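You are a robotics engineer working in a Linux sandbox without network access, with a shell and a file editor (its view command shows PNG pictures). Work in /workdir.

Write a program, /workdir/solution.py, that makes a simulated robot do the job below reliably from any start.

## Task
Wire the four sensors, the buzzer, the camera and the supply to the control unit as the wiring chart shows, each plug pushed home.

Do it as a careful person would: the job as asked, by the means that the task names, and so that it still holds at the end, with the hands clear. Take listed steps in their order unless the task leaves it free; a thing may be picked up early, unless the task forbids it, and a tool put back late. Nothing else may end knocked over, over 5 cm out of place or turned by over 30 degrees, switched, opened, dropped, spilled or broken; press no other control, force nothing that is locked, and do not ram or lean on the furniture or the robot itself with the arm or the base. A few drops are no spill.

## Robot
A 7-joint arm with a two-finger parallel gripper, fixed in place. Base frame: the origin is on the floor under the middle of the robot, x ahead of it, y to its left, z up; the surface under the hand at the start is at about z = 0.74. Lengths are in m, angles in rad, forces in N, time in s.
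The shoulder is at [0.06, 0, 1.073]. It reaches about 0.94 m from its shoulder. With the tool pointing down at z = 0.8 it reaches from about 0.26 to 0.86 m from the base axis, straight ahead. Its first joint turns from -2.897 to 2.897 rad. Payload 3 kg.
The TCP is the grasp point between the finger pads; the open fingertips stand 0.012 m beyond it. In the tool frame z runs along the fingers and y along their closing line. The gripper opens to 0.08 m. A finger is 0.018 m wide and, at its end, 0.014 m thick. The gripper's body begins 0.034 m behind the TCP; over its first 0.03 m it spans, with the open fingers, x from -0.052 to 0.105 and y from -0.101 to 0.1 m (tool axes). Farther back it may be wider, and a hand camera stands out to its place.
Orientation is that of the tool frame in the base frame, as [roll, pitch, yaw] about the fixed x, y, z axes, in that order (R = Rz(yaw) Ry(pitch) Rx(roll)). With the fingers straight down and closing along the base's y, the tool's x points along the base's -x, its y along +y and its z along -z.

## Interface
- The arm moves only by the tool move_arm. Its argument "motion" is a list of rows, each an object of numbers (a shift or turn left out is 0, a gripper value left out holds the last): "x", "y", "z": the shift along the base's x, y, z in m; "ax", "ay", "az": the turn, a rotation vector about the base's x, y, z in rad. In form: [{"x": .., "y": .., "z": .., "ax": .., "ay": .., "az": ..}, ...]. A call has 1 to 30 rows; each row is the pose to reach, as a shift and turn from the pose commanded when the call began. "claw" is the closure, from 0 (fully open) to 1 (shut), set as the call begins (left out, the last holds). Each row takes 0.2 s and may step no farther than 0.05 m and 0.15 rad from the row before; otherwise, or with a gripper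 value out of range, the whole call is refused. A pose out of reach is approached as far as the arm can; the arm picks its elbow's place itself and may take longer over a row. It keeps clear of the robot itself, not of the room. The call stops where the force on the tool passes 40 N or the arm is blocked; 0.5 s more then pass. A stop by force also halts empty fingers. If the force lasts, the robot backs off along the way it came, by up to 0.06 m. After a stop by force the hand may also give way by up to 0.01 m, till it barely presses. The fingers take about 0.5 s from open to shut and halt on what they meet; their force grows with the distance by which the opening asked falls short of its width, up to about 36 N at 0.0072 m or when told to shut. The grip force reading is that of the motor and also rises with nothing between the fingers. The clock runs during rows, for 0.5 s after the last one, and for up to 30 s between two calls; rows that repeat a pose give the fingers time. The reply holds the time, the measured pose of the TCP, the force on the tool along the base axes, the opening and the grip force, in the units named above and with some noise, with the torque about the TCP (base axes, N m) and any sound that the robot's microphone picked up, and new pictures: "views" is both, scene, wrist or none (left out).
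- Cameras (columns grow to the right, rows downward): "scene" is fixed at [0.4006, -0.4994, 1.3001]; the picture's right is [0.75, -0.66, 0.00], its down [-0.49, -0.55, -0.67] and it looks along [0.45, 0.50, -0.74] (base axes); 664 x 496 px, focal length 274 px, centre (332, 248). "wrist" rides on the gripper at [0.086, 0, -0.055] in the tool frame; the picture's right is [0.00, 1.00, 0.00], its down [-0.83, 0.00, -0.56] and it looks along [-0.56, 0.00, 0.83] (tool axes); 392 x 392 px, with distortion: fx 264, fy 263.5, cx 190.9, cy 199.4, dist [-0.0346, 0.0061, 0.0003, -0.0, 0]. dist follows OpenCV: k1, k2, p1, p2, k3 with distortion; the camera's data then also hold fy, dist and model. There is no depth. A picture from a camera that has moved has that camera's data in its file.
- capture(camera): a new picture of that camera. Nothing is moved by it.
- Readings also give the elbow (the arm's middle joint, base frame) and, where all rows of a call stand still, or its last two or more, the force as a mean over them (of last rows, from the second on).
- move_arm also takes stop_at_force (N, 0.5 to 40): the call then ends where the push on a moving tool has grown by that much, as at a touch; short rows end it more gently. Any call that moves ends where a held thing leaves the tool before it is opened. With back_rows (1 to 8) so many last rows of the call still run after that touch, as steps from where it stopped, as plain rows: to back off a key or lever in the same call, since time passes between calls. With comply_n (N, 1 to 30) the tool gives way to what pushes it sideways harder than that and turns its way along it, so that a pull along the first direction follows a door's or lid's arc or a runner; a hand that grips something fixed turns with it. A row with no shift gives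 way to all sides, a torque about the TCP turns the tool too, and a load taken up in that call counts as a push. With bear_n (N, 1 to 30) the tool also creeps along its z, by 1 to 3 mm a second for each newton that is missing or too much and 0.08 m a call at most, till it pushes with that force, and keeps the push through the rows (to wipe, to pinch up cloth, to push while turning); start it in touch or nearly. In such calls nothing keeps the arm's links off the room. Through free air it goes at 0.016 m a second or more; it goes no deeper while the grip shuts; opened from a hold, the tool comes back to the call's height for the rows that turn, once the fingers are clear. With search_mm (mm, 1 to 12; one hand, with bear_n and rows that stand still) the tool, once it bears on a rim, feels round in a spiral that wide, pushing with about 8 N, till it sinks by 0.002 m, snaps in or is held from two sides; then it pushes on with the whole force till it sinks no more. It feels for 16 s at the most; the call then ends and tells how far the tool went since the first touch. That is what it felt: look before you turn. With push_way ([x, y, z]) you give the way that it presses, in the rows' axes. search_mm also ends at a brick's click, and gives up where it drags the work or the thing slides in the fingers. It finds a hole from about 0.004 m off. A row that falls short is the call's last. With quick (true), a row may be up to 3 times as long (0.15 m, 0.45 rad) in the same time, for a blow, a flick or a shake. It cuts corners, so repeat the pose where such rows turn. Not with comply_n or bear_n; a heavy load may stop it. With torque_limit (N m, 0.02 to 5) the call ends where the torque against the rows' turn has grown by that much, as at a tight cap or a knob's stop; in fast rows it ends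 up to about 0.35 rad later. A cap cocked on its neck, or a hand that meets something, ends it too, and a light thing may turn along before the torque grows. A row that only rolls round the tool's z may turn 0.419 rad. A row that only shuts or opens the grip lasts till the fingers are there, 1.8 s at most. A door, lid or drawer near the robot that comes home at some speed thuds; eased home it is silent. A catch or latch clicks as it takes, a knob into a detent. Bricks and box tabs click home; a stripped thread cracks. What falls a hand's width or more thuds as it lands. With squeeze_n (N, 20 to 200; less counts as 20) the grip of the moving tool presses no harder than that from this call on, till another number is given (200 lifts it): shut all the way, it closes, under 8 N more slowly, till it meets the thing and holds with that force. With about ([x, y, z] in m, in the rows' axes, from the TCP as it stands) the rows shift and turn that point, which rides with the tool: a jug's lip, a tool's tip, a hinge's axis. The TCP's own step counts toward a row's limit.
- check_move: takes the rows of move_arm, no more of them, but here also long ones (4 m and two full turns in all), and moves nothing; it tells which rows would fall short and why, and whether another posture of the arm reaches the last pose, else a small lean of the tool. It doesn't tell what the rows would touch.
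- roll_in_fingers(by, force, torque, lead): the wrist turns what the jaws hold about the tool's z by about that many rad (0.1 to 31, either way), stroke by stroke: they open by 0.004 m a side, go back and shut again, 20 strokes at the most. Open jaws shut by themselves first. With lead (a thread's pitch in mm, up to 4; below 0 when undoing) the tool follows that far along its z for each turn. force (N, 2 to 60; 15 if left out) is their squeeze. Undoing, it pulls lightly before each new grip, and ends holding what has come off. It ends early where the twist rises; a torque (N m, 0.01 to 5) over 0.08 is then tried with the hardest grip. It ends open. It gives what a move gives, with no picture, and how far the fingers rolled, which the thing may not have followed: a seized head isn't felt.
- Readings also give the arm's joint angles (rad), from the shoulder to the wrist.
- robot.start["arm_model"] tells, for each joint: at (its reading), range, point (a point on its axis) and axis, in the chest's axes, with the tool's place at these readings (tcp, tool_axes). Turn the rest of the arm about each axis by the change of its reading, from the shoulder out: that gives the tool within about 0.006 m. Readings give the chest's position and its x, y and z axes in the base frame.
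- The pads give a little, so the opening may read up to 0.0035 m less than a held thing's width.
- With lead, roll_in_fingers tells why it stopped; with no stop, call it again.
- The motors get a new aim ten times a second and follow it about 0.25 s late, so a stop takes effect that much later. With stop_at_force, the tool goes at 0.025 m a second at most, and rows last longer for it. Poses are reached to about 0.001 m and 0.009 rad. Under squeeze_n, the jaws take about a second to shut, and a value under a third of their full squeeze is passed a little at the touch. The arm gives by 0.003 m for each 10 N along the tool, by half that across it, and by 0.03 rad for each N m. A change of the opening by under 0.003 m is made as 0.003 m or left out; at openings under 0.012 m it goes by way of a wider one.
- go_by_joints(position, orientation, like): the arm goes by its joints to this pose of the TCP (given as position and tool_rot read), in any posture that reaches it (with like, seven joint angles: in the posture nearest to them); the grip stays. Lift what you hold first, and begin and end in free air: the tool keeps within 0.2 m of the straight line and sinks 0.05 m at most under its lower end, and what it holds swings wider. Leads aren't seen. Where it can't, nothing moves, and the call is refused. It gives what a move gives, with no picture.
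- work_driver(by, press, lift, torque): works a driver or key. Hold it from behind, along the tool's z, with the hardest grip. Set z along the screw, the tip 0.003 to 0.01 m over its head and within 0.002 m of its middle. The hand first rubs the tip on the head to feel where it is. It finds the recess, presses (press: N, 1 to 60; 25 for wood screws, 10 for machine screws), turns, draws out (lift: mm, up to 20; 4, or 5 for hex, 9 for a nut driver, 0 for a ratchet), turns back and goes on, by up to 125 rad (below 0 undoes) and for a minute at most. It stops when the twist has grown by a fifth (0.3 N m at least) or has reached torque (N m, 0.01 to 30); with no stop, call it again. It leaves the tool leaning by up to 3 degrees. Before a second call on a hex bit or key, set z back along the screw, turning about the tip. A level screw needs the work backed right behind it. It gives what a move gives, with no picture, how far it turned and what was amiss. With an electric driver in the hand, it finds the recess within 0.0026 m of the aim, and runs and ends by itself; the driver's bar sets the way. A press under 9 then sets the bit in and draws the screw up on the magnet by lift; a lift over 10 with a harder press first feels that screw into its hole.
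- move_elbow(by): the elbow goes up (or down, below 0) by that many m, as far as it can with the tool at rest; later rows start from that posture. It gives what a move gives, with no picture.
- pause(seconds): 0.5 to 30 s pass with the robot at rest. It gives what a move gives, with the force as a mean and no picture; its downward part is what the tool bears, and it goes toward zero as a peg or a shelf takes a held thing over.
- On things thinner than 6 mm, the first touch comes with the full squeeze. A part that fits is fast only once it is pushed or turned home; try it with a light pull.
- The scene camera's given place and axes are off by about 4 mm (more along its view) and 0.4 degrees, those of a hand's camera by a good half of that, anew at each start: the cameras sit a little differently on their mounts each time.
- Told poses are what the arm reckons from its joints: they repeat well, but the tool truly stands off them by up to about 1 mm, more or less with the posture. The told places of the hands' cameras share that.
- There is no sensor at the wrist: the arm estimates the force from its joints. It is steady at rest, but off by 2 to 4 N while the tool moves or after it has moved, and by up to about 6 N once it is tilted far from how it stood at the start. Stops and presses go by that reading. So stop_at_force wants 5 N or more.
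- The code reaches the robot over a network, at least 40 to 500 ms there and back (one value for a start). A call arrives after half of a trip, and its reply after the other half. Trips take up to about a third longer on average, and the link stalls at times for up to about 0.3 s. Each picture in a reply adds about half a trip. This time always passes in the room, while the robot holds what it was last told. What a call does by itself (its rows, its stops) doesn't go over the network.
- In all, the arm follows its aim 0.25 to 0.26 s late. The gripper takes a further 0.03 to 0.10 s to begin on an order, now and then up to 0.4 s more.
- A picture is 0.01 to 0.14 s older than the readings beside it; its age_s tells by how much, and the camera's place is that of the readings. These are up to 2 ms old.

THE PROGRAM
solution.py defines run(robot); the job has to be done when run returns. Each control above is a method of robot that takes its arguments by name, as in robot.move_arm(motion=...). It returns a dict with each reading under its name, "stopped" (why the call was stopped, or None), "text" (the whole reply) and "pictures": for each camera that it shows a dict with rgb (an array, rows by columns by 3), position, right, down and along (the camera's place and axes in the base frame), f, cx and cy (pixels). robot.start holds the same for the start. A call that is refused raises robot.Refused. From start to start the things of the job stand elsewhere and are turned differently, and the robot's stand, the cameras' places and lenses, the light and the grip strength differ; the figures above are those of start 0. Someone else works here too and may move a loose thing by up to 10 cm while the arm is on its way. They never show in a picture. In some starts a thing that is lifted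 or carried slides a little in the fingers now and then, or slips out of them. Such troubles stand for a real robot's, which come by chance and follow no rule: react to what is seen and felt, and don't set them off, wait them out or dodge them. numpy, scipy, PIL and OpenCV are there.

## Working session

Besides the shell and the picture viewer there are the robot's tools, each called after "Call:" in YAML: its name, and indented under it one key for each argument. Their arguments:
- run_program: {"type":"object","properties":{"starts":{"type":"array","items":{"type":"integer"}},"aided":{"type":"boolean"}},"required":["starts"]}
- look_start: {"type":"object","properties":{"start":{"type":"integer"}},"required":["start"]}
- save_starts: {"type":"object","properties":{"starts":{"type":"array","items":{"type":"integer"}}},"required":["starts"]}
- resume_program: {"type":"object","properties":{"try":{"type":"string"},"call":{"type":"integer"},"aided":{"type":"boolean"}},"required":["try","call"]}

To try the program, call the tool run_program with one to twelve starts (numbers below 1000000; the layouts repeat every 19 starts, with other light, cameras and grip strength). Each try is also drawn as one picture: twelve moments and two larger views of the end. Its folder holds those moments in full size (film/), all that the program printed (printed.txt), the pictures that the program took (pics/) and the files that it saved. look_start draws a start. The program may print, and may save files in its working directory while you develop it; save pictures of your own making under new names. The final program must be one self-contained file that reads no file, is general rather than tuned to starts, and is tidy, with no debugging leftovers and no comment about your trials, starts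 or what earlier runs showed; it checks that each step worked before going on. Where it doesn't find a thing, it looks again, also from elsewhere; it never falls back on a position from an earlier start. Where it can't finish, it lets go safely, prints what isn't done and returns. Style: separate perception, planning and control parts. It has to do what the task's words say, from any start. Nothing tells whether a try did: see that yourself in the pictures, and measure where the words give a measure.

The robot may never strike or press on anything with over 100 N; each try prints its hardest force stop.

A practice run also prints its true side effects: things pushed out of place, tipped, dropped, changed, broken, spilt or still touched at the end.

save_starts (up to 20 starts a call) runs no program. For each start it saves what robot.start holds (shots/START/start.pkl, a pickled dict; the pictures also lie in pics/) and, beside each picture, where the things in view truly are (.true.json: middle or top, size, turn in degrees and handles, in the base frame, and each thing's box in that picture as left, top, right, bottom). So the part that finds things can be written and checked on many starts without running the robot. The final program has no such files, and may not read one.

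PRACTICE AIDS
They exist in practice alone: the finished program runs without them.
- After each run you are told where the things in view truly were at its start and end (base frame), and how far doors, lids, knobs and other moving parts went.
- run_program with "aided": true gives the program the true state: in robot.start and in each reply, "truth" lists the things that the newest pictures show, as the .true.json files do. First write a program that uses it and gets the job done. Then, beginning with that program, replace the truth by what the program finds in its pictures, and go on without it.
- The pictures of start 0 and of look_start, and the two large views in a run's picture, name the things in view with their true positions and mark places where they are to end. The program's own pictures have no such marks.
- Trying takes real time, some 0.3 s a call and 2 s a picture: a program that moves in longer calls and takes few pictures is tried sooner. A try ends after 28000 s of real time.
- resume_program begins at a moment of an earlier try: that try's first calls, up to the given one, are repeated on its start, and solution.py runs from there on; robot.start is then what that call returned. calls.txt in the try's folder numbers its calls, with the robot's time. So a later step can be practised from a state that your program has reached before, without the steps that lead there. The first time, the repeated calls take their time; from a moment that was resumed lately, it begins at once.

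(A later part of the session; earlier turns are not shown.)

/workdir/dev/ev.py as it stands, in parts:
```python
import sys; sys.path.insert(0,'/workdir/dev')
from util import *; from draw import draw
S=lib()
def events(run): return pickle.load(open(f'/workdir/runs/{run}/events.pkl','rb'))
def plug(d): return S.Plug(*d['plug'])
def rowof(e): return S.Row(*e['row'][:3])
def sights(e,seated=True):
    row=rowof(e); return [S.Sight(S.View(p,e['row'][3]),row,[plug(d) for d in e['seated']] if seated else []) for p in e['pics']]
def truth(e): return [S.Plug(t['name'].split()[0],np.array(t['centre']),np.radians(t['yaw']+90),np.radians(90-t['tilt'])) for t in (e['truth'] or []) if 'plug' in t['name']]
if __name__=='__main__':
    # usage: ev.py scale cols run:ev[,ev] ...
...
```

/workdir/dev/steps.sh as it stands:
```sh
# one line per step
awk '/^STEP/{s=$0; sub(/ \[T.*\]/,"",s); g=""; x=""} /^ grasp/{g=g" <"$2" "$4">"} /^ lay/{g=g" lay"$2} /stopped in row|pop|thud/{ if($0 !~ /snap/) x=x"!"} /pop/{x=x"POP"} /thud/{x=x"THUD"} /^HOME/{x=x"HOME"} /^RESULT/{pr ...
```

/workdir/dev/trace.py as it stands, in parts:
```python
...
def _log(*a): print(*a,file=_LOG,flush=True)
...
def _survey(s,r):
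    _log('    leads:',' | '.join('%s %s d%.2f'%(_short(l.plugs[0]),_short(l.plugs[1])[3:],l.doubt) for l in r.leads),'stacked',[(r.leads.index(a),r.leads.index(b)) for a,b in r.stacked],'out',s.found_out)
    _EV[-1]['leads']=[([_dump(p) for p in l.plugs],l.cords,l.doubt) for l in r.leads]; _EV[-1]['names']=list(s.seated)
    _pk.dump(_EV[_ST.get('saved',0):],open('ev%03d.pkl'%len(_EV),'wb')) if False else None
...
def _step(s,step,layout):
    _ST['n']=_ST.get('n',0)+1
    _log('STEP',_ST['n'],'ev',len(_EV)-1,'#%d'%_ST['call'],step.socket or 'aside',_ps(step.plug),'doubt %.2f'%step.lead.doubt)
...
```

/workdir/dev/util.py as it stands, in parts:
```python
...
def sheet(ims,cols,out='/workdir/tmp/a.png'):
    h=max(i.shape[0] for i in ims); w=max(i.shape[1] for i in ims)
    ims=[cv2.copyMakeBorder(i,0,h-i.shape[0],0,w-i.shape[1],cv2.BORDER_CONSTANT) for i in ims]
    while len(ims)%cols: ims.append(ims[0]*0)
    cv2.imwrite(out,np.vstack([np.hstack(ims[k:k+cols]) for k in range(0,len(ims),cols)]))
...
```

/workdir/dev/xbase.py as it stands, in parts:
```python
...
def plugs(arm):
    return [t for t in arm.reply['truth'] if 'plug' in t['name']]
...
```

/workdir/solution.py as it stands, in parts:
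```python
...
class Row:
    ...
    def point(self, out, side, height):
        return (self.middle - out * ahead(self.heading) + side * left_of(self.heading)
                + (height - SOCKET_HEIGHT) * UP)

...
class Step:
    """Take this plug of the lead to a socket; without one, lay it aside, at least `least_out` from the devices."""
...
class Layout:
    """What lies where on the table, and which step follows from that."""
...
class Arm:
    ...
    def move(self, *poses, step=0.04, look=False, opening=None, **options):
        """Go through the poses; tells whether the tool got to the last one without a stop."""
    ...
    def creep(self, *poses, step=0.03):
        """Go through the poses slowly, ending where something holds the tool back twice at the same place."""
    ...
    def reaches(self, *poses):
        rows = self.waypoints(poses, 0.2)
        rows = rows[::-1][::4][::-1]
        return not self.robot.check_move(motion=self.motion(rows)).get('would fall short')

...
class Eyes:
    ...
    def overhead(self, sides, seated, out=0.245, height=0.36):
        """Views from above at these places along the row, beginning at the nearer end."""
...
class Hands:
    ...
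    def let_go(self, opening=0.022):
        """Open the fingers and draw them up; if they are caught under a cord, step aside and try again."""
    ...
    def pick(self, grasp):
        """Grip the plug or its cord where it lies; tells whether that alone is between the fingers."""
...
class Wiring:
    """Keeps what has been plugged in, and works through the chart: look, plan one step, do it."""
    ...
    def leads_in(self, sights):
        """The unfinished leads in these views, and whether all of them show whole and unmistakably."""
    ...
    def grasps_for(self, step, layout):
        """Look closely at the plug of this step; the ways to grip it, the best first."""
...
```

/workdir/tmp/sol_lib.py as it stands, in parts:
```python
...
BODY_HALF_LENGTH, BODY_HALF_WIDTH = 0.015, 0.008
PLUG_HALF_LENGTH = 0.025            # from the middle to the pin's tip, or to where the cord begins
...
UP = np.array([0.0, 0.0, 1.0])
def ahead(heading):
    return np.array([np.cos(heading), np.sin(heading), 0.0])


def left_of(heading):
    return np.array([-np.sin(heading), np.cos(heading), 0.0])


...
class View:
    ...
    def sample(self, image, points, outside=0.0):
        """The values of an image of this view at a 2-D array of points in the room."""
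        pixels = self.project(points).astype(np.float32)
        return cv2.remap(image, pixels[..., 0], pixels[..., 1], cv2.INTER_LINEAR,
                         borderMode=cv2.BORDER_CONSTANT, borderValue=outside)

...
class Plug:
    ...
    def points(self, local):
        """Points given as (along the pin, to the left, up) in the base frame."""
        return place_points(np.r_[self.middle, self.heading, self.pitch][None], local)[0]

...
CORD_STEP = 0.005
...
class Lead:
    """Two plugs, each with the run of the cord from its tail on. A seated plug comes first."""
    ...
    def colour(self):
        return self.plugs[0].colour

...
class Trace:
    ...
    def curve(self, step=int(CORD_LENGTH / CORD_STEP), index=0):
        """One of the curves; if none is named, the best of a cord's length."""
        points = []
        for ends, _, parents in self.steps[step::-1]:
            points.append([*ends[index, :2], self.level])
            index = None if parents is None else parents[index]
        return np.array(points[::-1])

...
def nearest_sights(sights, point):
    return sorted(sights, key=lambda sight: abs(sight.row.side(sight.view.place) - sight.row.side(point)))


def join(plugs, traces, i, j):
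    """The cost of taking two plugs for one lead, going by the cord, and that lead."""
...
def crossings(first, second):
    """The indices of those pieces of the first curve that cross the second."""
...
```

View /workdir/tmp/a.png

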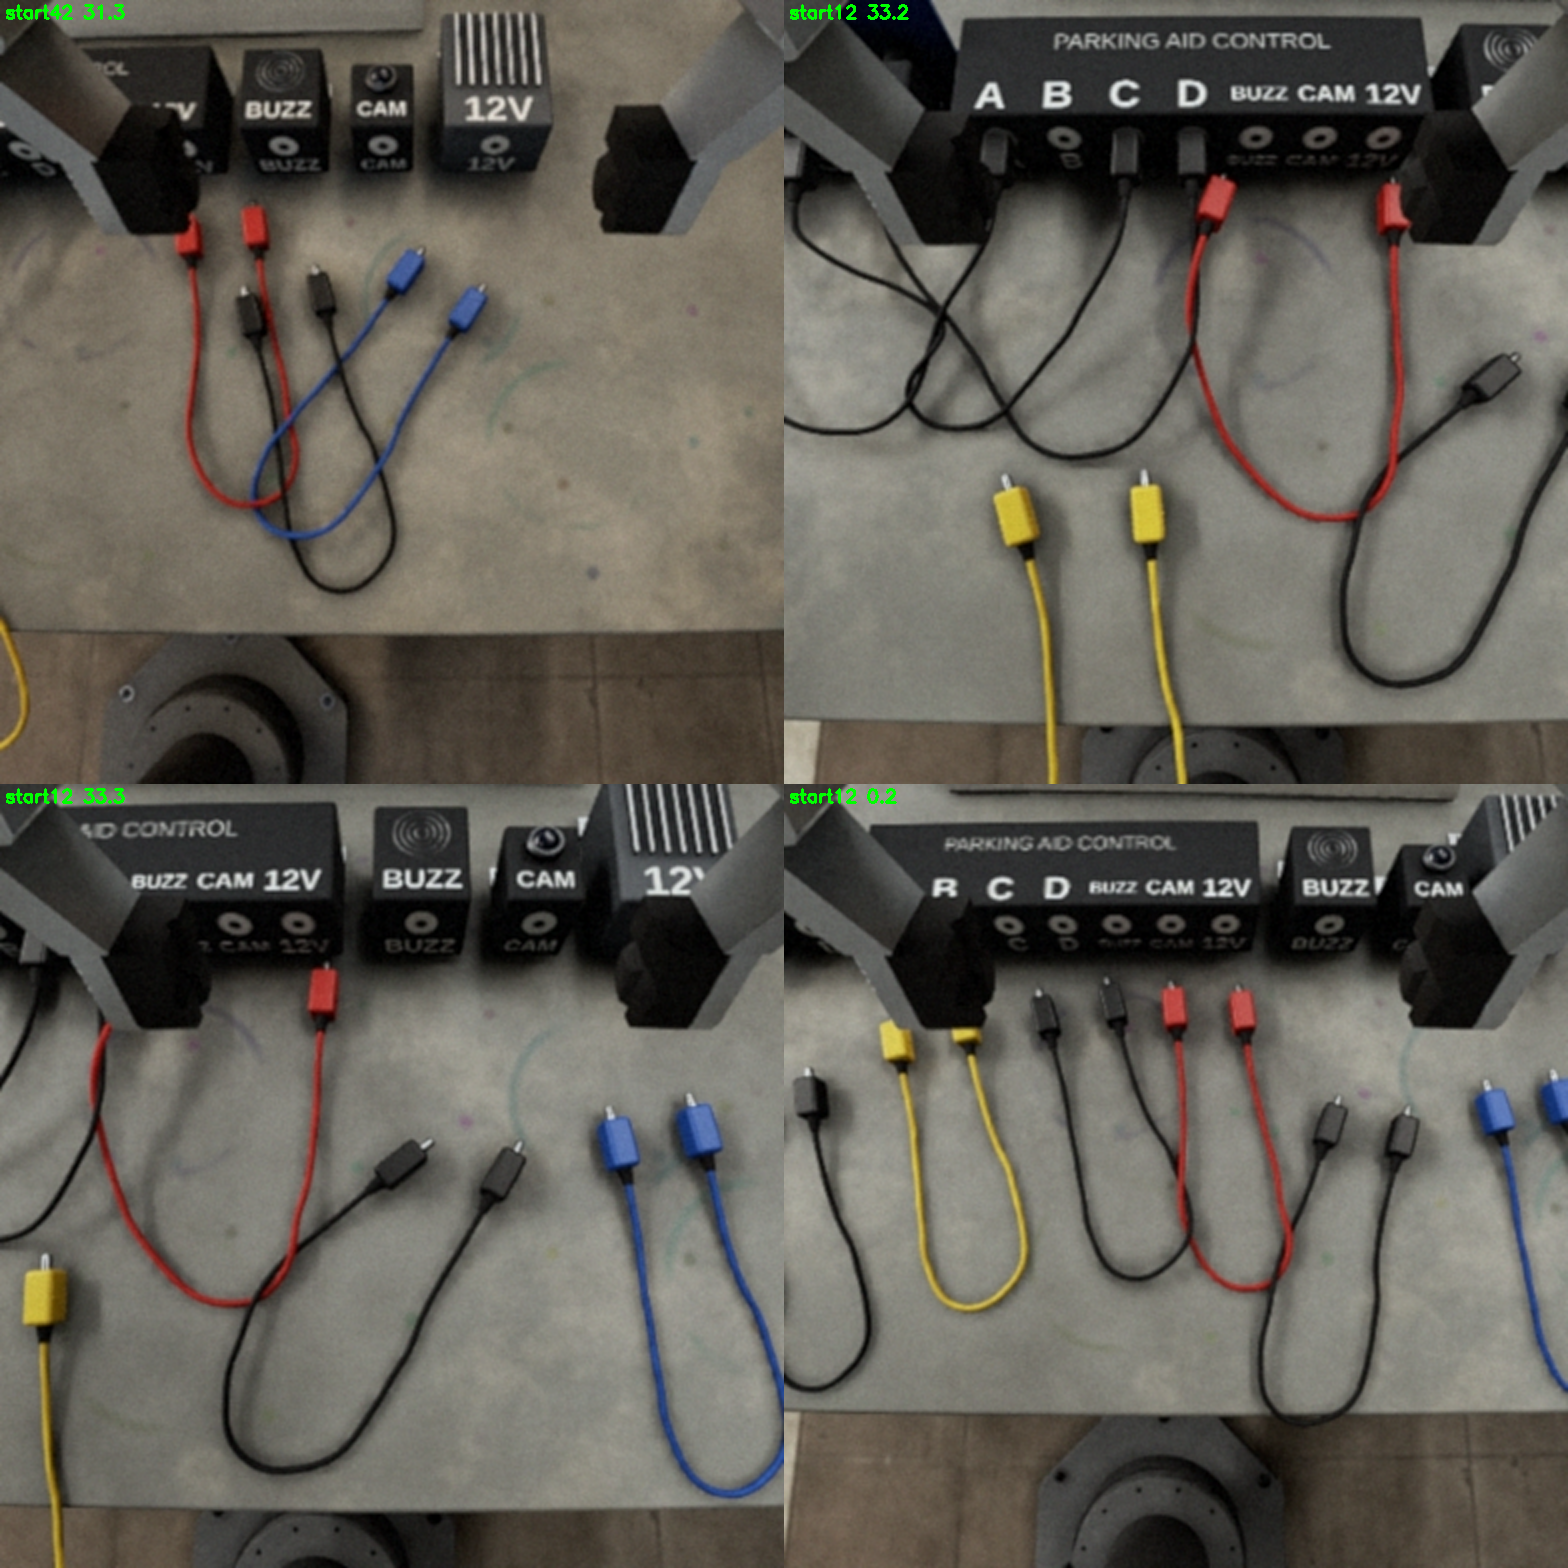

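```bash
cd /workdir; ls runs; cat dev/util.py | head -40; cat > dev/t15.py <<'EOF'
"""crops of the crossings in first surveys, with the over/under verdict"""
import sys; sys.path.insert(0,'/workdir/dev')
from ev import *
import itertools,glob
def leads(e): return [S.Lead(tuple(plug(p) for p in P),C,d) for P,C,d in e['leads']]
def ridge(sight,colour,curve):
    t=np.gradient(curve,axis=0); t/=np.linalg.norm(t,axis=1)[:,None]; n=np.cross(S.UP,t)
    pts=curve[:,None]+np.linspace(-0.003,0.003,7)[:,None]*n[:,None]
    rgb=sight.view.rgb.astype(np.float32); r,g,b=rgb.transpose(2,0,1)
    img={'red':r-np.maximum(g,b),'yellow':np.minimum(r,g)-b,'blue':b-r}[colour]
    return sight.view.sample(img,pts).max(1)
def fine(c): 
    k=np.arange(0,len(c)-1+1e-9,0.25); return np.stack([np.interp(k,np.arange(len(c)),c[:,i]) for i in range(3)],1)
def gap(sights,a,b,k,ks):
    c=fine(a.cords[0]); s=S.nearest_sights(sights,a.cords[0][k])[0]
    g=ridge(s,a.colour,c); idx=np.arange(len(c))/4
    own=np.abs(idx-k-.5)<=np.minimum(np.min(np.abs(idx[:,None]-np.array(ks)-.5),1),3)
    near=np.abs(idx-k)<10
    return g[own].min()/np.percentile(g[near],80),s
if __name__=='__main__':
    ims=[]
    for run in sys.argv[1:]:
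        E=events(run); e=[x for x in E if 'leads' in x][0]; L=leads(e); sg=sights(e); row=rowof(e)
        for a,b in itertools.permutations(L,2):
            if a.colour=='black' or (b.colour!='black' and a.colour>b.colour): continue
            ks=S.crossings(a.cords[0],b.cords[0])
            for k in ks:
                q,s=gap(sg,a,b,k,ks); X=(a.cords[0][k]+a.cords[0][k+1])/2
                d=np.linspace(-0.025,0.025,110); g=X+d[:,None,None]*-S.ahead(row.heading)+d[None,:,None]*-S.left_of(row.heading)
                im=cv2.convertScaleAbs(s.view.sample(s.view.rgb,g)[...,::-1].astype(np.uint8),alpha=1.3).copy()
                cv2.putText(im,f'{run[9:]} {a.colour[0]}{L.index(b)} {q:.2f}',(2,12),0,0.42,(0,255,0),1); ims.append(im)
    sheet(ims,14)
EOF
python3 dev/t15.py $(ls runs | grep -E "^01[134]_")
```

```text
002_start0
003_start0
005_start7
005_start8
006_start0
007_start12
007_start14
007_start16
007_start2
007_start22
007_start35
007_start37
007_start4
007_start5
007_start6
008_start0
008_start2
008_start6
009_start0
009_start2
009_start6
010_start0
010_start2
010_start5
010_start6
011_start0
011_start2
011_start5
011_start6
012_start0
013_start1
013_start12
013_start14
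013_start16
013_start18
013_start6
014_start12
014_start14
014_start35
014_start41
014_start42
014_start45
014_start46
014_start47
014_start48
014_start49
014_start51
014_start53
import json,glob,os,cv2,numpy as np,pickle,sys,types
def load(png):
    d=json.load(open(png[:-4]+'.json')); d['rgb']=cv2.imread(png)[...,::-1].copy(); return d
def pics(run): return sorted(glob.glob(f'/workdir/runs/{run}/pics/*_wrist.png'))
def lib():
    src=''.join(open(p).read() for p in sorted(glob.glob('/workdir/parts/*.py')))
    open('/workdir/tmp/sol_lib.py','w').write(src)
    sys.path.insert(0,'/workdir/tmp'); import sol_lib; return sol_lib
def sheet(ims,cols,out='/workdir/tmp/a.png'):
    h=max(i.shape[0] for i in ims); w=max(i.shape[1] for i in ims)
    ims=[cv2.copyMakeBorder(i,0,h-i.shape[0],0,w-i.shape[1],cv2.BORDER_CONSTANT) for i in ims]
    while len(ims)%cols: ims.append(ims[0]*0)
    cv2.imwrite(out,np.vstack([np.hstack(ims[k:k+cols]) for k in range(0,len(ims),cols)]))
def up(png,sc=1.0,label=True):
    im=cv2.imread(png)
    if im.shape[1]==392: im=im[::-1,::-1]
    im=cv2.resize(im,None,fx=sc,fy=sc,interpolation=cv2.INTER_CUBIC)
    if label: cv2.putText(im,os.path.basename(png)[:-10],(5,18),0,0.6,(0,255,0),2)
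    return im
if __name__=='__main__':
    run,cols,sc=sys.argv[1],int(sys.argv[2]),float(sys.argv[3])
    P=sorted(glob.glob(f'/workdir/runs/{run}/pics/*.png'))
    num=lambda p:int(os.path.basename(p).split('_')[0])
    sel=[]
    for a in sys.argv[4:]:
        lo,hi=(a.split('-')+[a])[:2]; sel+=[p for p in P if int(lo)<=num(p)<=int(hi)]
    sheet([up(p,sc) for p in sel],cols)
```

View /workdir/tmp/a.png

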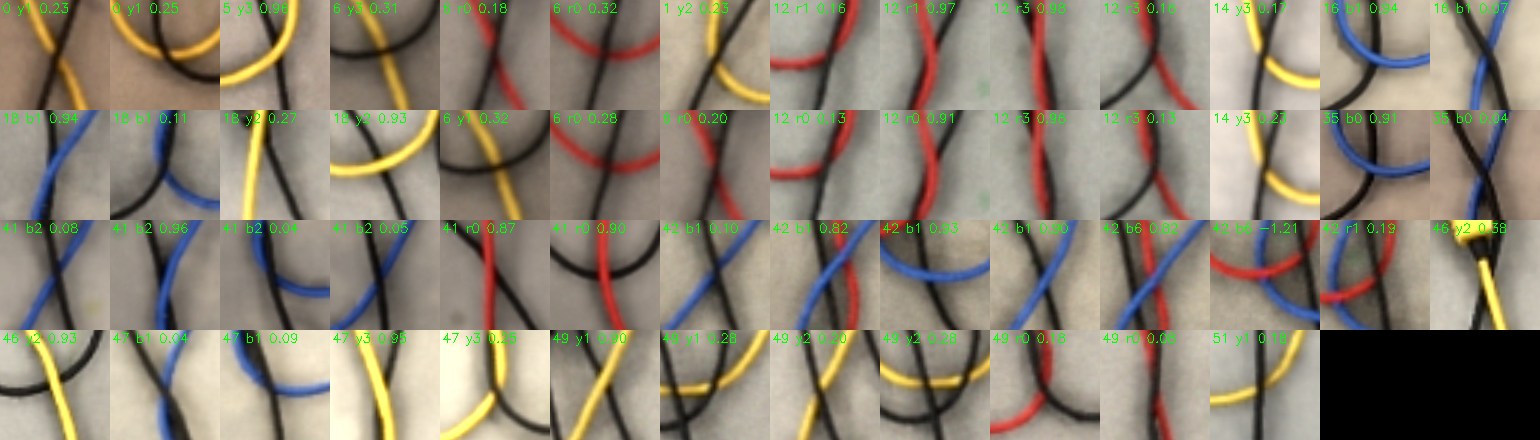

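```bash
cd /workdir; python3 dev/sv.py 0.68 3 011_start0:0 013_start1:0 011_start2:0 014_start41:0 014_start42:1 011_start5:0 013_start6:0 014_start45:0 014_start46:0 014_start47:0 014_start48:0 014_start49:0 014_start12:0 014_start51:0 014_start14:0 014_start53:0 014_start35:0 013_start18:0
```

```text
(no output)
```

View /workdir/tmp/a.png

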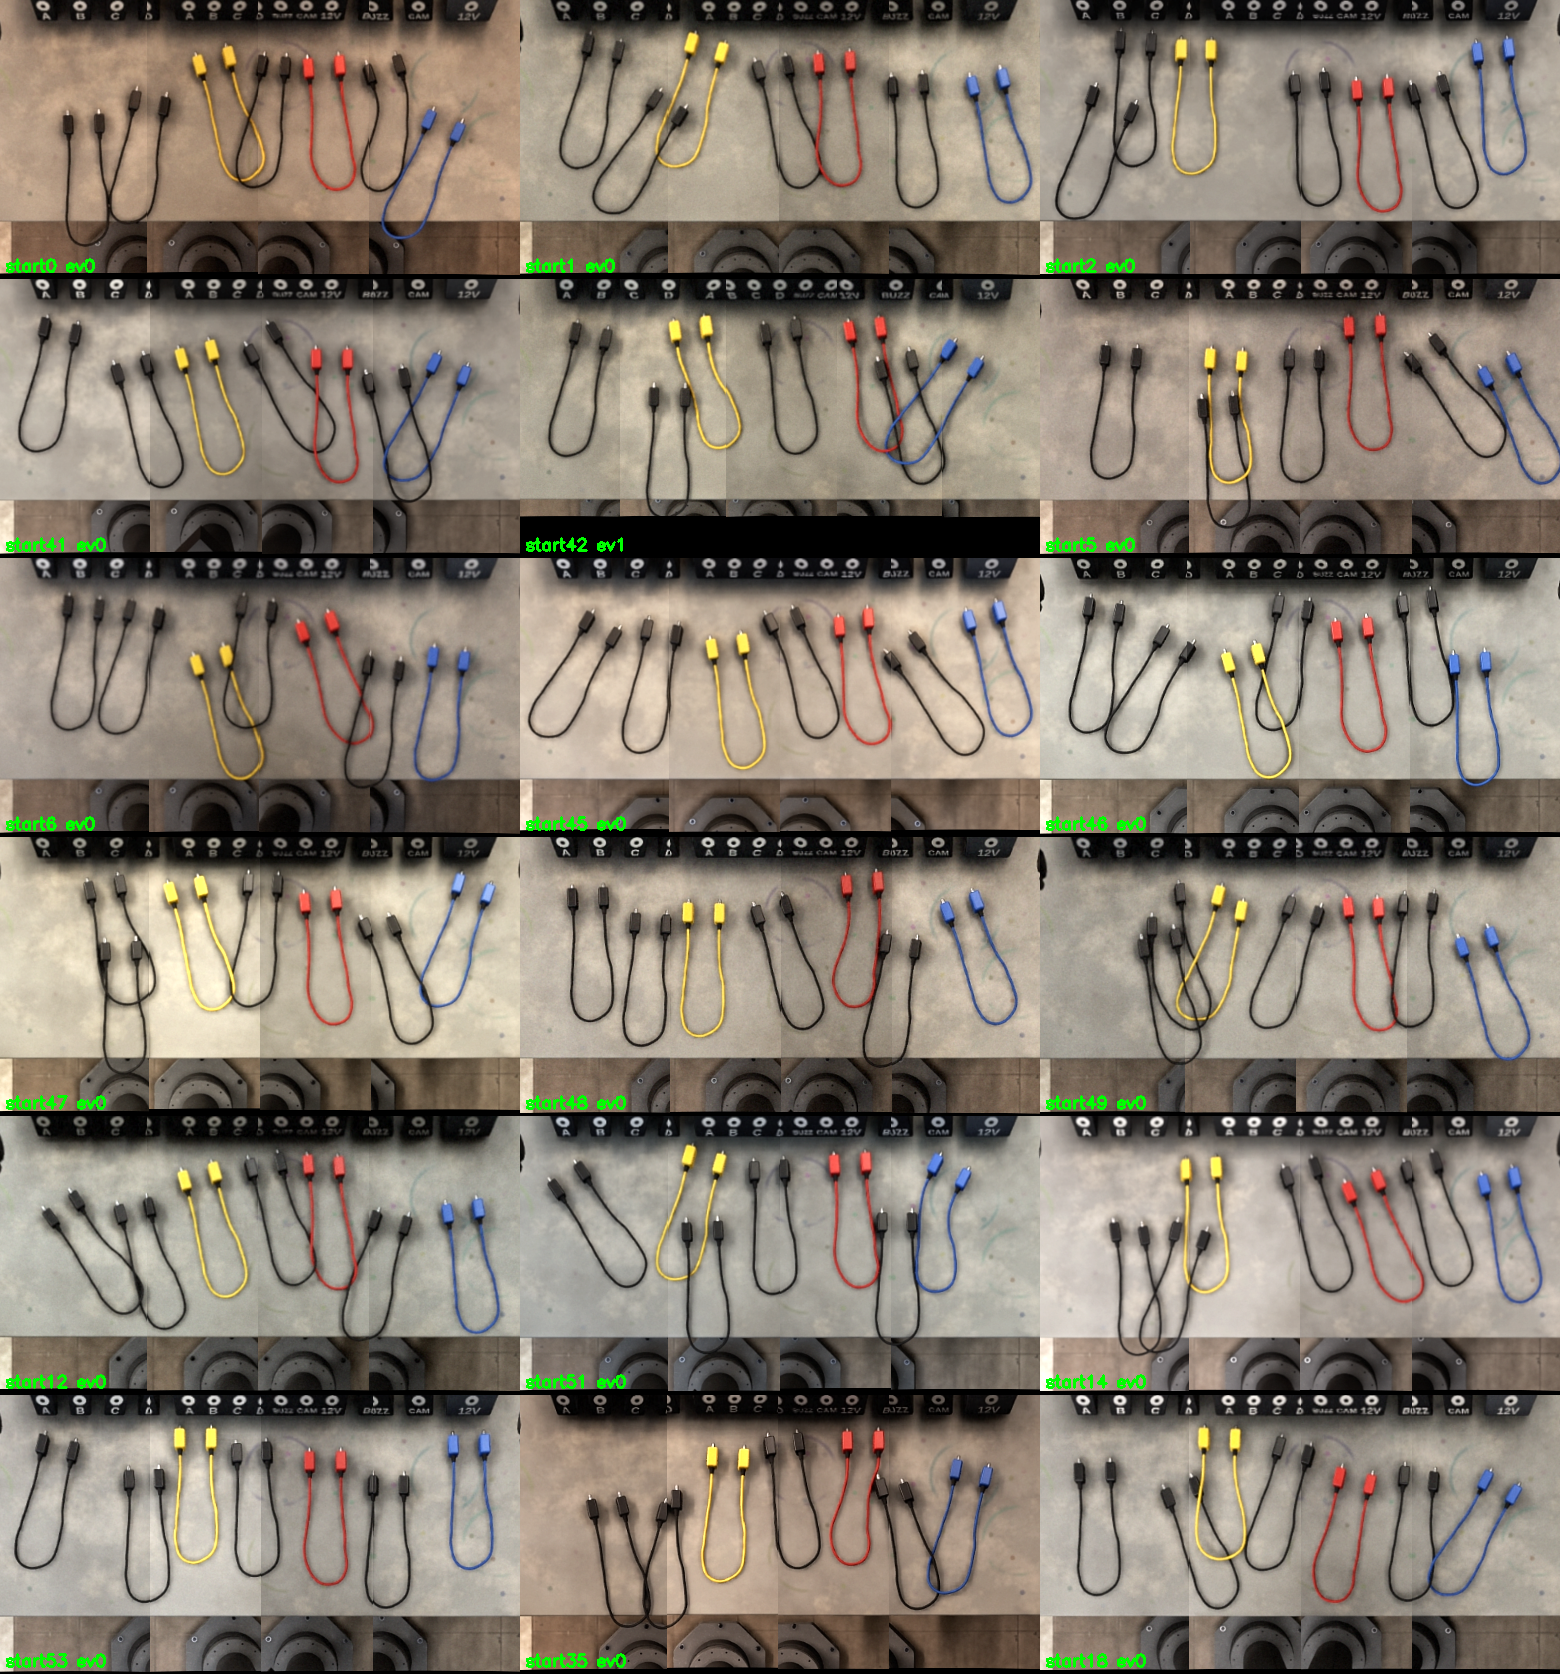

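```bash
cd /workdir; python3 dev/sv.py 0.68 3 014_start35:46,51,54,57,68,80 014_start47:4,21,24,29,42,57 014_start49:6,17,21,23,56,60
```

```text
(no output)
```

View /workdir/tmp/a.png

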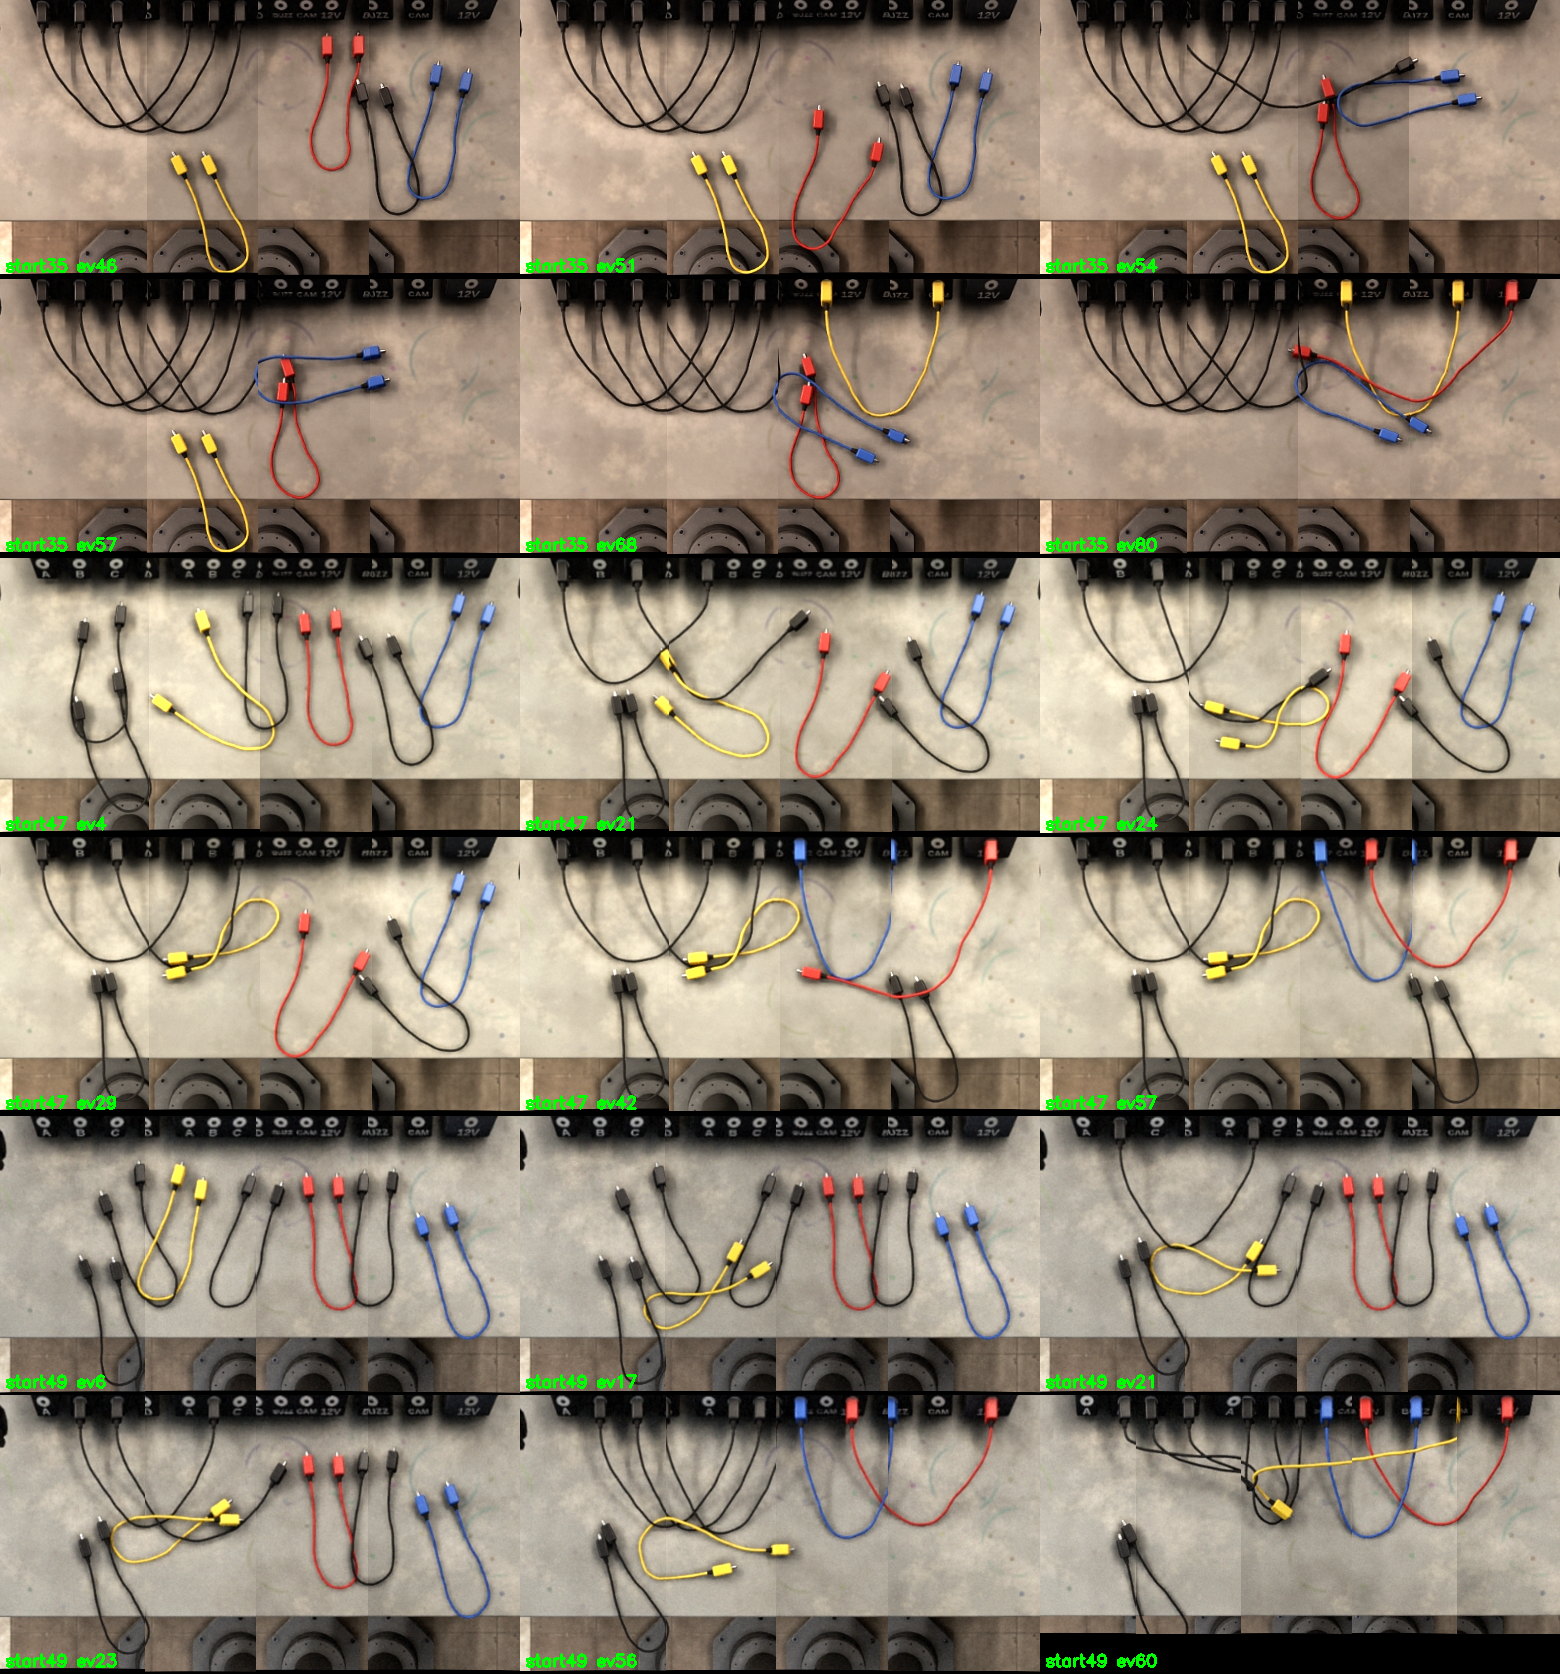

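```bash
cd /workdir; for r in 013_start12 013_start16 013_start18 014_start41; do echo == $r; sh dev/steps.sh $r | sed 's/ #[0-9]*//; s/,8.0)/)/g; s/  */ /g; s/ s0\.[0-9]*//' | cut -c1-100 | awk '{printf "%s; ", $0} END {print ""}' | sed 's/<plug [0-9.]*>//g; s/ ok;/;/g'; done
```

```text
== 013_start12
1 ev 0 aside black(129,226) h16  lay(240,166); 2 ev 2 aside yellow(77,122) h17  lay(220,82); 3 ev 5 sensor A black(180,302) h38 ; 4 ev 7 aside black(172,220) h-44  lay(240,230); 5 ev 10 unit A black(128,217) h-28 ; 6 ev 12 aside yellow(189,138) h41  lay(220,108); 7 ev 15 aside yellow(68,72) h27  lay(220,2); 8 ev 18 unit B black(217,174) h-76 ; 9 ev 20 sensor B black(173,123) h-145 ; 10 ev 23 sensor C black(57,14) h18 ; 11 ev 26 unit C black(45,-34) h3  ! FAIL; 12 ev 29 unit C black(44,-34) h1 <reversed 4.70> ! FAIL; 13 ev 32 unit C black(44,-35) h-0 <cord 5.20> lay(100,5) !; 14 ev 35 unit C black(103,-7) h-6 <cord 5.40> lay(100,33) !; 15 ev 38 unit C black(111,14) h-7 <cord 5.21> lay(120,54) !; 16 ev 41 unit C black(129,38) h-6 <cord 4.64> lay(140,68) !; 17 ev 44 aside red(142,45,12.5) h-45 <cord 4.08> lay(220,-15); 18 ev 47 unit C black(209,13) h-24 <cord 4.87> lay(110,-27) !; 19 ev 50 unit C black(130,-47) h-50 <cord 4.80> lay(100,-37) !; 20 ev 53 unit C black(103,-37) h-45 <cord 4.80> lay(100,23) !; 21 ev 56 unit C black(98,27) h-34 <cord 4.80> lay(130,77) !!; 22 ev 59 unit C black(124,85) h-7 <cord 4.44> lay(230,175) !; 23 ev 62 unit C black(217,167) h11 <cord 4.40> lay(230,207) !; 24 ev 65 unit C black(232,189) h-9 <cord 4.40> lay(230,229) !; 25 ev 68 unit C black(234,213) h-13 <cord 4.40> lay(230,253) !; 26 ev 71 unit C black(236,237) h-20 <cord 4.40> lay(220,267) !; 27 ev 74 unit C black(224,244) h-17 <cord 4.40> lay(210,274) !; 28 ev 77 unit C black(217,252) h-20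 <cord 4.40> lay(220,292) !; 29 ev 80 unit C black(299,263) h-84  !; 30 ev 83 unit BUZZ blue(129,-303) h11 ; 31 ev 86 buzzer blue(113,-328) h-75 ; 32 ev 88 aside black(187,23) h-57  lay(220,23); 33 ev 91 supply red(170,32) h-39 ; 34 ev 93 unit 12V red(182,9) h70  !; 35 ev 96 aside black(130,-103,11.5) h153 doubt 0.14  lay(220,-193); 36 ev 98 camera yellow(184,-41) h-18 <cord 4.60> lay(240,-51) !; 37 ev 101 camera yellow(237,-42) h-6 ; 38 ev 104 aside black(203,-152) h126 doubt 0.26  ! FAIL; 39 ev 108 aside black(203,-152) h126 doubt 0.20 <reversed 2.99> ! FAIL; 40 ev 112 aside black(202,-153) h127 doubt 0.22  lay(240,-83) !THUD; 41 ev 115 unit CAM yellow(142,-7) h66 ; 42 ev 118 sensor D black(233,-190) h88 ; 43 ev 120 unit D black(169,-84,15.5) h136  lay(169,-84,16.0) !! FAIL; 44 ev 123 unit D black(168,-61,13.5) h133  FAIL; 45 ev 126 unit D black(166,-61,13.0) h131 <reversed 2.62> FAIL; 46 ev 129 unit D black(165,-61,13.5) h129  !!!; sim 2489.1 real time 4254 cpu 185; 
== 013_start16
1 ev 1 aside yellow(75,110,8.5) h-5  lay(220,120); 2 ev 4 aside yellow(202,139) h37  lay(230,119); 3 ev 8 aside yellow(98,59) h15  lay(220,29); 4 ev 12 aside black(142,168) h-1 doubt 0.54 <cord 4.15> lay(240,188) !; 5 ev 16 sensor D black(58,18) h11 ; 6 ev 19 unit D black(47,-23) h-40 ; 7 ev 22 aside black(172,191) h-14 doubt 0.47  lay(240,331) !; 8 ev 24 aside red(50,-108) h-3  lay(220,-98); 9 ev 27 aside red(158,-49) h28  lay(220,-79); 10 ev 30 aside red(177,-38) h38  lay(220,-68); 11 ev 33 sensor C black(124,-166) h23 ; 12 ev 36 unit C black(80,-135) h-74  !; 13 ev 39 unit B black(229,183) h-27 ; 14 ev 41 sensor B black(232,309,12.0) h97 FAIL; 15 ev 44 sensor B black(232,308,14.0) h95 <cord 5.78> lay(170,258) !; 16 ev 48 sensor B black(175,264) h92 ; 17 ev 51 unit A black(135,333) h67 ;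 18 ev 53 sensor A black(199,362) h96 ; 19 ev 55 aside red(55,-101) h28  lay(220,-181); 20 ev 58 aside blue(269,-127) h-136 <cord 10.95> lay(240,-77) !!; 21 ev 61 unit 12V red(178,-25) h-6 <cord 4.07> lay(240,-15) !; 22 ev 64 unit 12V red(225,-11) h5 <cord 3.80> lay(150,-21) !!; 23 ev 67 unit 12V red(148,-23) h3 ; 24 ev 70 supply red(181,-185) h29 ; 25 ev 73 unit BUZZ blue(149,-214) h-104 ; 26 ev 76 buzzer blue(152,-153) h-92 <cord 4.40> lay(150,-93) !; 27 ev 79 buzzer blue(164,-143) h-96 ; 28 ev 82 camera yellow(218,29) h1 ; 29 ev 85 unit CAM yellow(190,-20) h79 <cord 5.35> lay(220,-30) !; 30 ev 88 unit CAM yellow(219,-30) h87 ; sim 1738.2 real time 2795 cpu 164; 
== 013_start18
1 ev 0 aside red(116,-113) h-12  lay(220,-93); 2 ev 2 aside red(109,-62) h-23  lay(220,-22); 3 ev 4 aside black(70,-13) h-15  lay(220,27); 4 ev 6 aside black(101,-168) h-4  lay(220,-168); 5 ev 8 aside black(191,-150) h9 <cord 3.80> lay(220,-170) !; 6 ev 11 aside black(205,-155) h18  lay(240,-165) !; 7 ev 14 unit BUZZ blue(111,-300) h-16 ; 8 ev 16 buzzer blue(120,-338) h-82  !; 9 ev 19 aside black(93,37) h-15  lay(220,67); 10 ev 21 aside black(145,-168) h54  lay(220,-268); 11 ev 24 camera yellow(44,105) h-1 ; 12 ev 26 unit CAM yellow(59,29) h61 ; 13 ev 28 sensor C black(136,215) h10 ; 14 ev 30 unit C black(101,156) h-30 ; 15 ev 32 sensor A black(98,357) h2 ; 16 ev 34 unit A black(94,305) h-1 ; 17 ev 36 sensor B black(215,69) h-16 ; 18 ev 38 unit B black(180,7) h-88  FAIL; 19 ev 40 unit B black(179,7) h-90 <reversed 1.87> lay(180,37); 20 ev 43 unit B black(180,38) h-83 ; 21 ev 45 supply red(209,-116) h-26 ; 22 ev 48 unit 12V red(208,-55) h67 ; 23 ev 50 sensor D black(207,-179) h27 ; 24 ev 52 unit D black(201,-140) h-85 FAIL; 25 ev 55 unit D black(201,-140) h-85 FAIL; 26 ev 58 unit D black(201,-141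) h-84 <cord 8.50> lay(220,-41) !; 27 ev 61 unit D black(218,-40) h-92 ; sim 1467.9 real time 1995 cpu 108; 
== 014_start41
1 ev 1 aside yellow(100,126) h16  lay(220,96); 2 ev 4 aside yellow(92,76) h31  lay(220,-4); 3 ev 7 aside black(124,230) h18  lay(220,210) !; 4 ev 10 sensor C black(205,232) h35 ; 5 ev 13 unit C black(81,171) h-20 ; 6 ev 16 sensor A black(51,347) h-12 ; 7 ev 18 unit A black(61,298) h-13 ; 8 ev 20 sensor B black(93,14) h30 ; 9 ev 22 unit B black(102,-2) h-36 ; 10 ev 24 aside yellow(167,84) h28  lay(220,54); 11 ev 27 aside red(103,-85) h-11  lay(220,-65); 12 ev 29 aside red(103,-141) h3  lay(220,-151); 13 ev 31 sensor D black(140,-176) h16 ; 14 ev 33 unit D black(59,-152) h-70 ; 15 ev 35 unit BUZZ blue(101,-170) h-82 ; 16 ev 38 buzzer blue(149,-153) h-81 ; 17 ev 41 unit 12V red(200,-44) h24 ; 18 ev 43 supply red(176,-193) h-71 ; 19 ev 46 camera yellow(220,55) h26 ; 20 ev 48 unit CAM yellow(187,33) h97 ; sim 1260.1 real time 1812 cpu 119; 
```

```bash
cd /workdir; cp -r parts old/parts_v3; cat dev/build.sh dev/edit.py; cat parts/10_camera.py; python3 - <<'EOF'
import sys; sys.path.insert(0,'/workdir/dev')
from edit import *
EOF
```

```text
cd /workdir; if [ "$1" = final ]; then cat parts/*.py > solution.py; else cat parts/*.py dev/trace.py > solution.py; fi; python3 -m py_compile solution.py && wc -l solution.py
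def sub(path, old, new):
    s=open(path).read(); assert s.count(old)==1,(path,old,s.count(old)); open(path,'w').write(s.replace(old,new))
def between(path, start, end, new):
    s=open(path).read(); a=s.index(start); b=s.index(end,a) if end else len(s); open(path,'w').write(s[:a]+new+s[b:])

# ---------------------------------------------------------------------------
# Perception: the camera
# ---------------------------------------------------------------------------

class View:
    """A picture with its camera; `mount` corrects the told place (shift, turn)."""

    def __init__(self, picture, mount=None):
        self.picture = picture
        self.rgb = np.ascontiguousarray(picture['rgb'], np.uint8)
        self.axes = np.array([picture['right'], picture['down'], picture['along']], float)
        self.place = np.array(picture['position'], float)
        if mount is not None:
            self.place = self.place + mount[:3] @ self.axes
            self.axes = Rotation.from_rotvec(mount[3:]).as_matrix() @ self.axes
        self.matrix = np.array([[picture['f'], 0, picture['cx']],
                                [0, picture.get('fy', picture['f']), picture['cy']],
                                [0, 0, 1.0]])
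        self.dist = np.array(picture.get('dist', np.zeros(5)), float)

    def project(self, points):
        local = (np.asarray(points) - self.place) @ self.axes.T
        depth = np.maximum(local[..., 2], 1e-4)
        x, y = local[..., 0] / depth, local[..., 1] / depth
        r2 = np.minimum(x * x + y * y, 3.0)
        gain = 1 + r2 * (self.dist[0] + r2 * self.dist[1])
        skew = 2 * (self.dist[2] * y + self.dist[3] * x)
        return np.stack([self.matrix[0, 0] * (x * (gain + skew) + self.dist[3] * r2) + self.matrix[0, 2],
                         self.matrix[1, 1] * (y * (gain + skew) + self.dist[2] * r2) + self.matrix[1, 2]], -1)

    def on_level(self, pixels, z):
        """Where the rays through these pixels meet the level z."""
        pixels = np.asarray(pixels, float)
        flat = cv2.undistortPoints(pixels.reshape(-1, 1, 2), self.matrix, self.dist).reshape(-1, 2)
        rays = np.c_[flat, np.ones(len(flat))] @ self.axes
        reach = (z - self.place[2]) / np.minimum(rays[:, 2], -0.05)
        return (self.place + reach[:, None] * rays).reshape(pixels.shape[:-1] + (3,))

    def sample(self, image, points, outside=0.0):
        """The values of an image of this view at a 2-D array of points in the room."""
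        pixels = self.project(points).astype(np.float32)
        return cv2.remap(image, pixels[..., 0], pixels[..., 1], cv2.INTER_LINEAR,
                         borderMode=cv2.BORDER_CONSTANT, borderValue=outside)

    def grey(self):
        return cv2.cvtColor(self.rgb, cv2.COLOR_RGB2GRAY).astype(np.float32)
```

```bash
cd /workdir; cat > tmp/cross.py <<'EOF'

@dataclass
class Crossing:
    upper: Lead
    lower: Lead
    along: dict             # for each of the two leads, the index on its course
    sign: int


def course_of(lead):
    body = np.outer(np.arange(BODY_HALF_LENGTH, -PLUG_HALF_LENGTH + 0.001, -CORD_STEP), [1, 0, 0])
    return np.vstack([lead.plugs[0].points(body), lead.cords[0], lead.plugs[1].points(body[::-1])])


def crossings2(first, second):
    def sides(a, b):
        run, offset = np.diff(a, axis=0)[:, None], b[None] - a[:-1, None]
        return np.diff(np.sign(run[..., 0] * offset[..., 1] - run[..., 1] * offset[..., 0]))
    turns = sides(first, second)
    return [(i, j, int(np.sign(turns[i, j]))) for i, j in np.argwhere(turns * sides(second, first).T)]


def unbroken(sights, lead, index, others):
    course = course_of(lead)
    steps = np.arange(max(index - 10, 0), min(index + 11, len(course) - 1), 0.25)
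    line = np.stack([np.interp(steps, np.arange(len(course)), column) for column in course.T], 1)
    across = np.cross(UP, np.gradient(line, axis=0)) / (0.25 * CORD_STEP)
    sight = nearest_sights(sights, course[index])[0]
    tint = sight.masks[lead.colour] * sight.view.rgb.max(2)
    glow = sight.view.sample(tint, line[:, None] + np.linspace(-0.003, 0.003, 7)[:, None] * across[:, None]).max(1)
    gaps = np.abs(steps[:, None] - np.r_[index, others] - 0.5)
    sleeve = np.abs(np.minimum(steps, len(course) - 1 - steps) - 7) < 1.8
    own = (gaps[:, 0] <= np.minimum(gaps.min(1), 3)) & ~sleeve
    return glow[own].min(initial=255) / (np.percentile(glow, 80) + 1)


def find_crossings(sights, leads):
    found = []
    meets = {(a, b): crossings2(course_of(a), course_of(b)) for a, b in itertools.permutations(leads, 2)}
    for a, b in itertools.combinations(leads, 2):
        if a.colour == b.colour:
            continue
        for i, j, sign in meets[a, b]:
            shown = [0.6 if lead.colour == 'black' else
                     unbroken(sights, lead, k, [m[0] for other in leads if other is not lead for m in meets[lead, other]])
                     for lead, k in ((a, i), (b, j))]
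            found.append(Crossing(a, b, {a: i, b: j}, sign) if shown[0] > shown[1] else Crossing(b, a, {a: i, b: j}, -sign))
            found[-1].shown = shown
    return found
EOF
cat > dev/t16.py <<'EOF'
import sys; sys.path.insert(0,'/workdir/dev')
from ev import *
from t15 import leads
exec(open('/workdir/tmp/cross.py').read(),S.__dict__)
for run in sys.argv[1:]:
    E=events(run); e=[x for x in E if 'leads' in x][0]; L=leads(e); sg=sights(e)
    nm=lambda l:l.colour[0].replace('b','k' if l.colour=='black' else 'b')+str(L.index(l))
    print(run,' '.join(f"{nm(c.upper)}/{nm(c.lower)}{c.sign:+d}({c.shown[0]:.2f},{c.shown[1]:.2f})".replace('0.60,','').replace(',0.60','') for c in S.find_crossings(sg,L)))
EOF
python3 dev/t16.py $(ls runs | grep -E "^01[134]_")
```

```text
011_start0 k1/y5+1(0.23) k1/y5-1(0.19)
011_start2 
011_start5 y5/k3-1(0.93)
011_start6 k0/r6+1(0.02) k0/r6-1(0.25) y5/k3+1(0.78) k3/y5+1(0.27)
013_start1 k2/y5-1(0.18)
013_start12 k1/r6-1(0.03) r6/k1-1(0.94) k3/r6-1(0.01) r6/k3-1(0.98)
013_start14 k3/y5-1(0.08)
013_start16 k1/b4+1(0.09) b4/k1+1(0.94)
013_start18 b4/k1+1(0.92) k1/b4+1(0.12) y5/k2+1(0.96) k2/y5+1(0.00)
013_start6 k0/r6-1(0.23) k0/r6+1(0.02) y5/k1+1(0.78) k1/y5+1(0.27)
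014_start12 k0/r6-1(0.00) r6/k0-1(0.97) k3/r6-1(0.01) r6/k3-1(0.92)
014_start14 k3/y5+1(0.12)
014_start35 k0/b4+1(0.07) b4/k0+1(0.90)
014_start41 r6/k0+1(0.89) r6/k0-1(0.86) k2/b4-1(0.10) k2/b4+1(0.04) k2/b4-1(0.04) b4/k2-1(0.92)
014_start42 k1/b4-1(0.12) b4/k1-1(0.91) b4/k1+1(0.94) b4/k1-1(0.92) k1/r6-1(0.11) b4/r6-1(0.89,0.00) r6/b4-1(0.00,0.90)
014_start45 
014_start46 y5/k2-1(0.92) y5/k2+1(0.94)
014_start47 k1/b4-1(0.04) k1/b4+1(0.08) k3/y5+1(0.17) y5/k3+1(0.94)
014_start48 
014_start49 k0/r6-1(0.00) k0/r6+1(0.08) y5/k1+1(0.86) k1/y5+1(0.21) k2/y5-1(0.10) k2/y5+1(0.22)
014_start51 k1/y5+1(0.11)
014_start53 
```

```bash
cd /workdir; cat > tmp/exp1.py <<'EOF'

def _work(self):
    arm,row=self.arm,self.row
    def look():
        sights=self.eyes.overhead([-0.27,-0.09,0.09,0.27],[]); leads,clear=self.leads_in(sights)
        lay=Layout(row,leads,{},set()); _survey(self,lay); return lay,find_crossings(sights,leads)
    done=[]
    for rnd in range(2):
        lay,X=look()
        cover=lambda a,b:sum(c.sign for c in X if c.upper is a and c.lower is b)
        opts=[]
        for a,b in itertools.permutations(lay.leads,2):
            if a.colour=='black' and cover(a,b) and cover(b,a):
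                n=len(course_of(a))
                for k in (0,1):
                    free=min((c.along[a] if k==0 else n-c.along[a],i) for i,c in enumerate(X) if c.lower is a)
                    opts.append((free[0],k,a,X[free[1]]))
        _log('CLASPS',len(opts)//2)
        if not opts: return []
        free,k,a,c=max(opts,key=lambda o:o[0])
        step=Step(a,a.plugs[k]); _step(self,step,lay)
        ok=False
        for g in [g for g in self.grasps_for(step,lay) if g.kind!='cord'][::20][:6]:
            if arm.reaches((g.position,g.axes)) and self.hands.pick(g): ok=True; break
        if not ok: return ['no grasp']
        x=course_of(a)[c.along[a]]
        def shot(): arm.robot.capture(camera='scene')
        shot()
        arm.creep((arm.position+0.03*UP,arm.axes))
        mid=np.r_[x[:2]+0.03*ahead(row.heading)[:2],row.table+0.15]
        for h in (0.15,0.25,0.33,0.40,0.46,0.52):
            r=arm.creep((np.r_[mid[:2],row.table+h],arm.axes)); shot()
            if not r: break
        side=row.side(x)
        arm.creep((row.point(0.2,side,0.46),arm.axes),(row.point(0.2,side,0.40),arm.axes),(row.point(0.1,side+0.12*np.sign(-side),0.2),arm.axes),(row.point(0.09,side+0.15*np.sign(-side),0.04),arm.axes)); shot()
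        arm.move((row.point(0.09,side+0.15*np.sign(-side),0.019),arm.axes),step=0.004,stop_at_force=6)
        self.hands.let_go()
    look()
    return []
Wiring.work=_work
EOF
cat parts/*.py tmp/cross.py dev/trace.py tmp/exp1.py > solution.py; python3 -m py_compile solution.py
```

```text
(no output)
```

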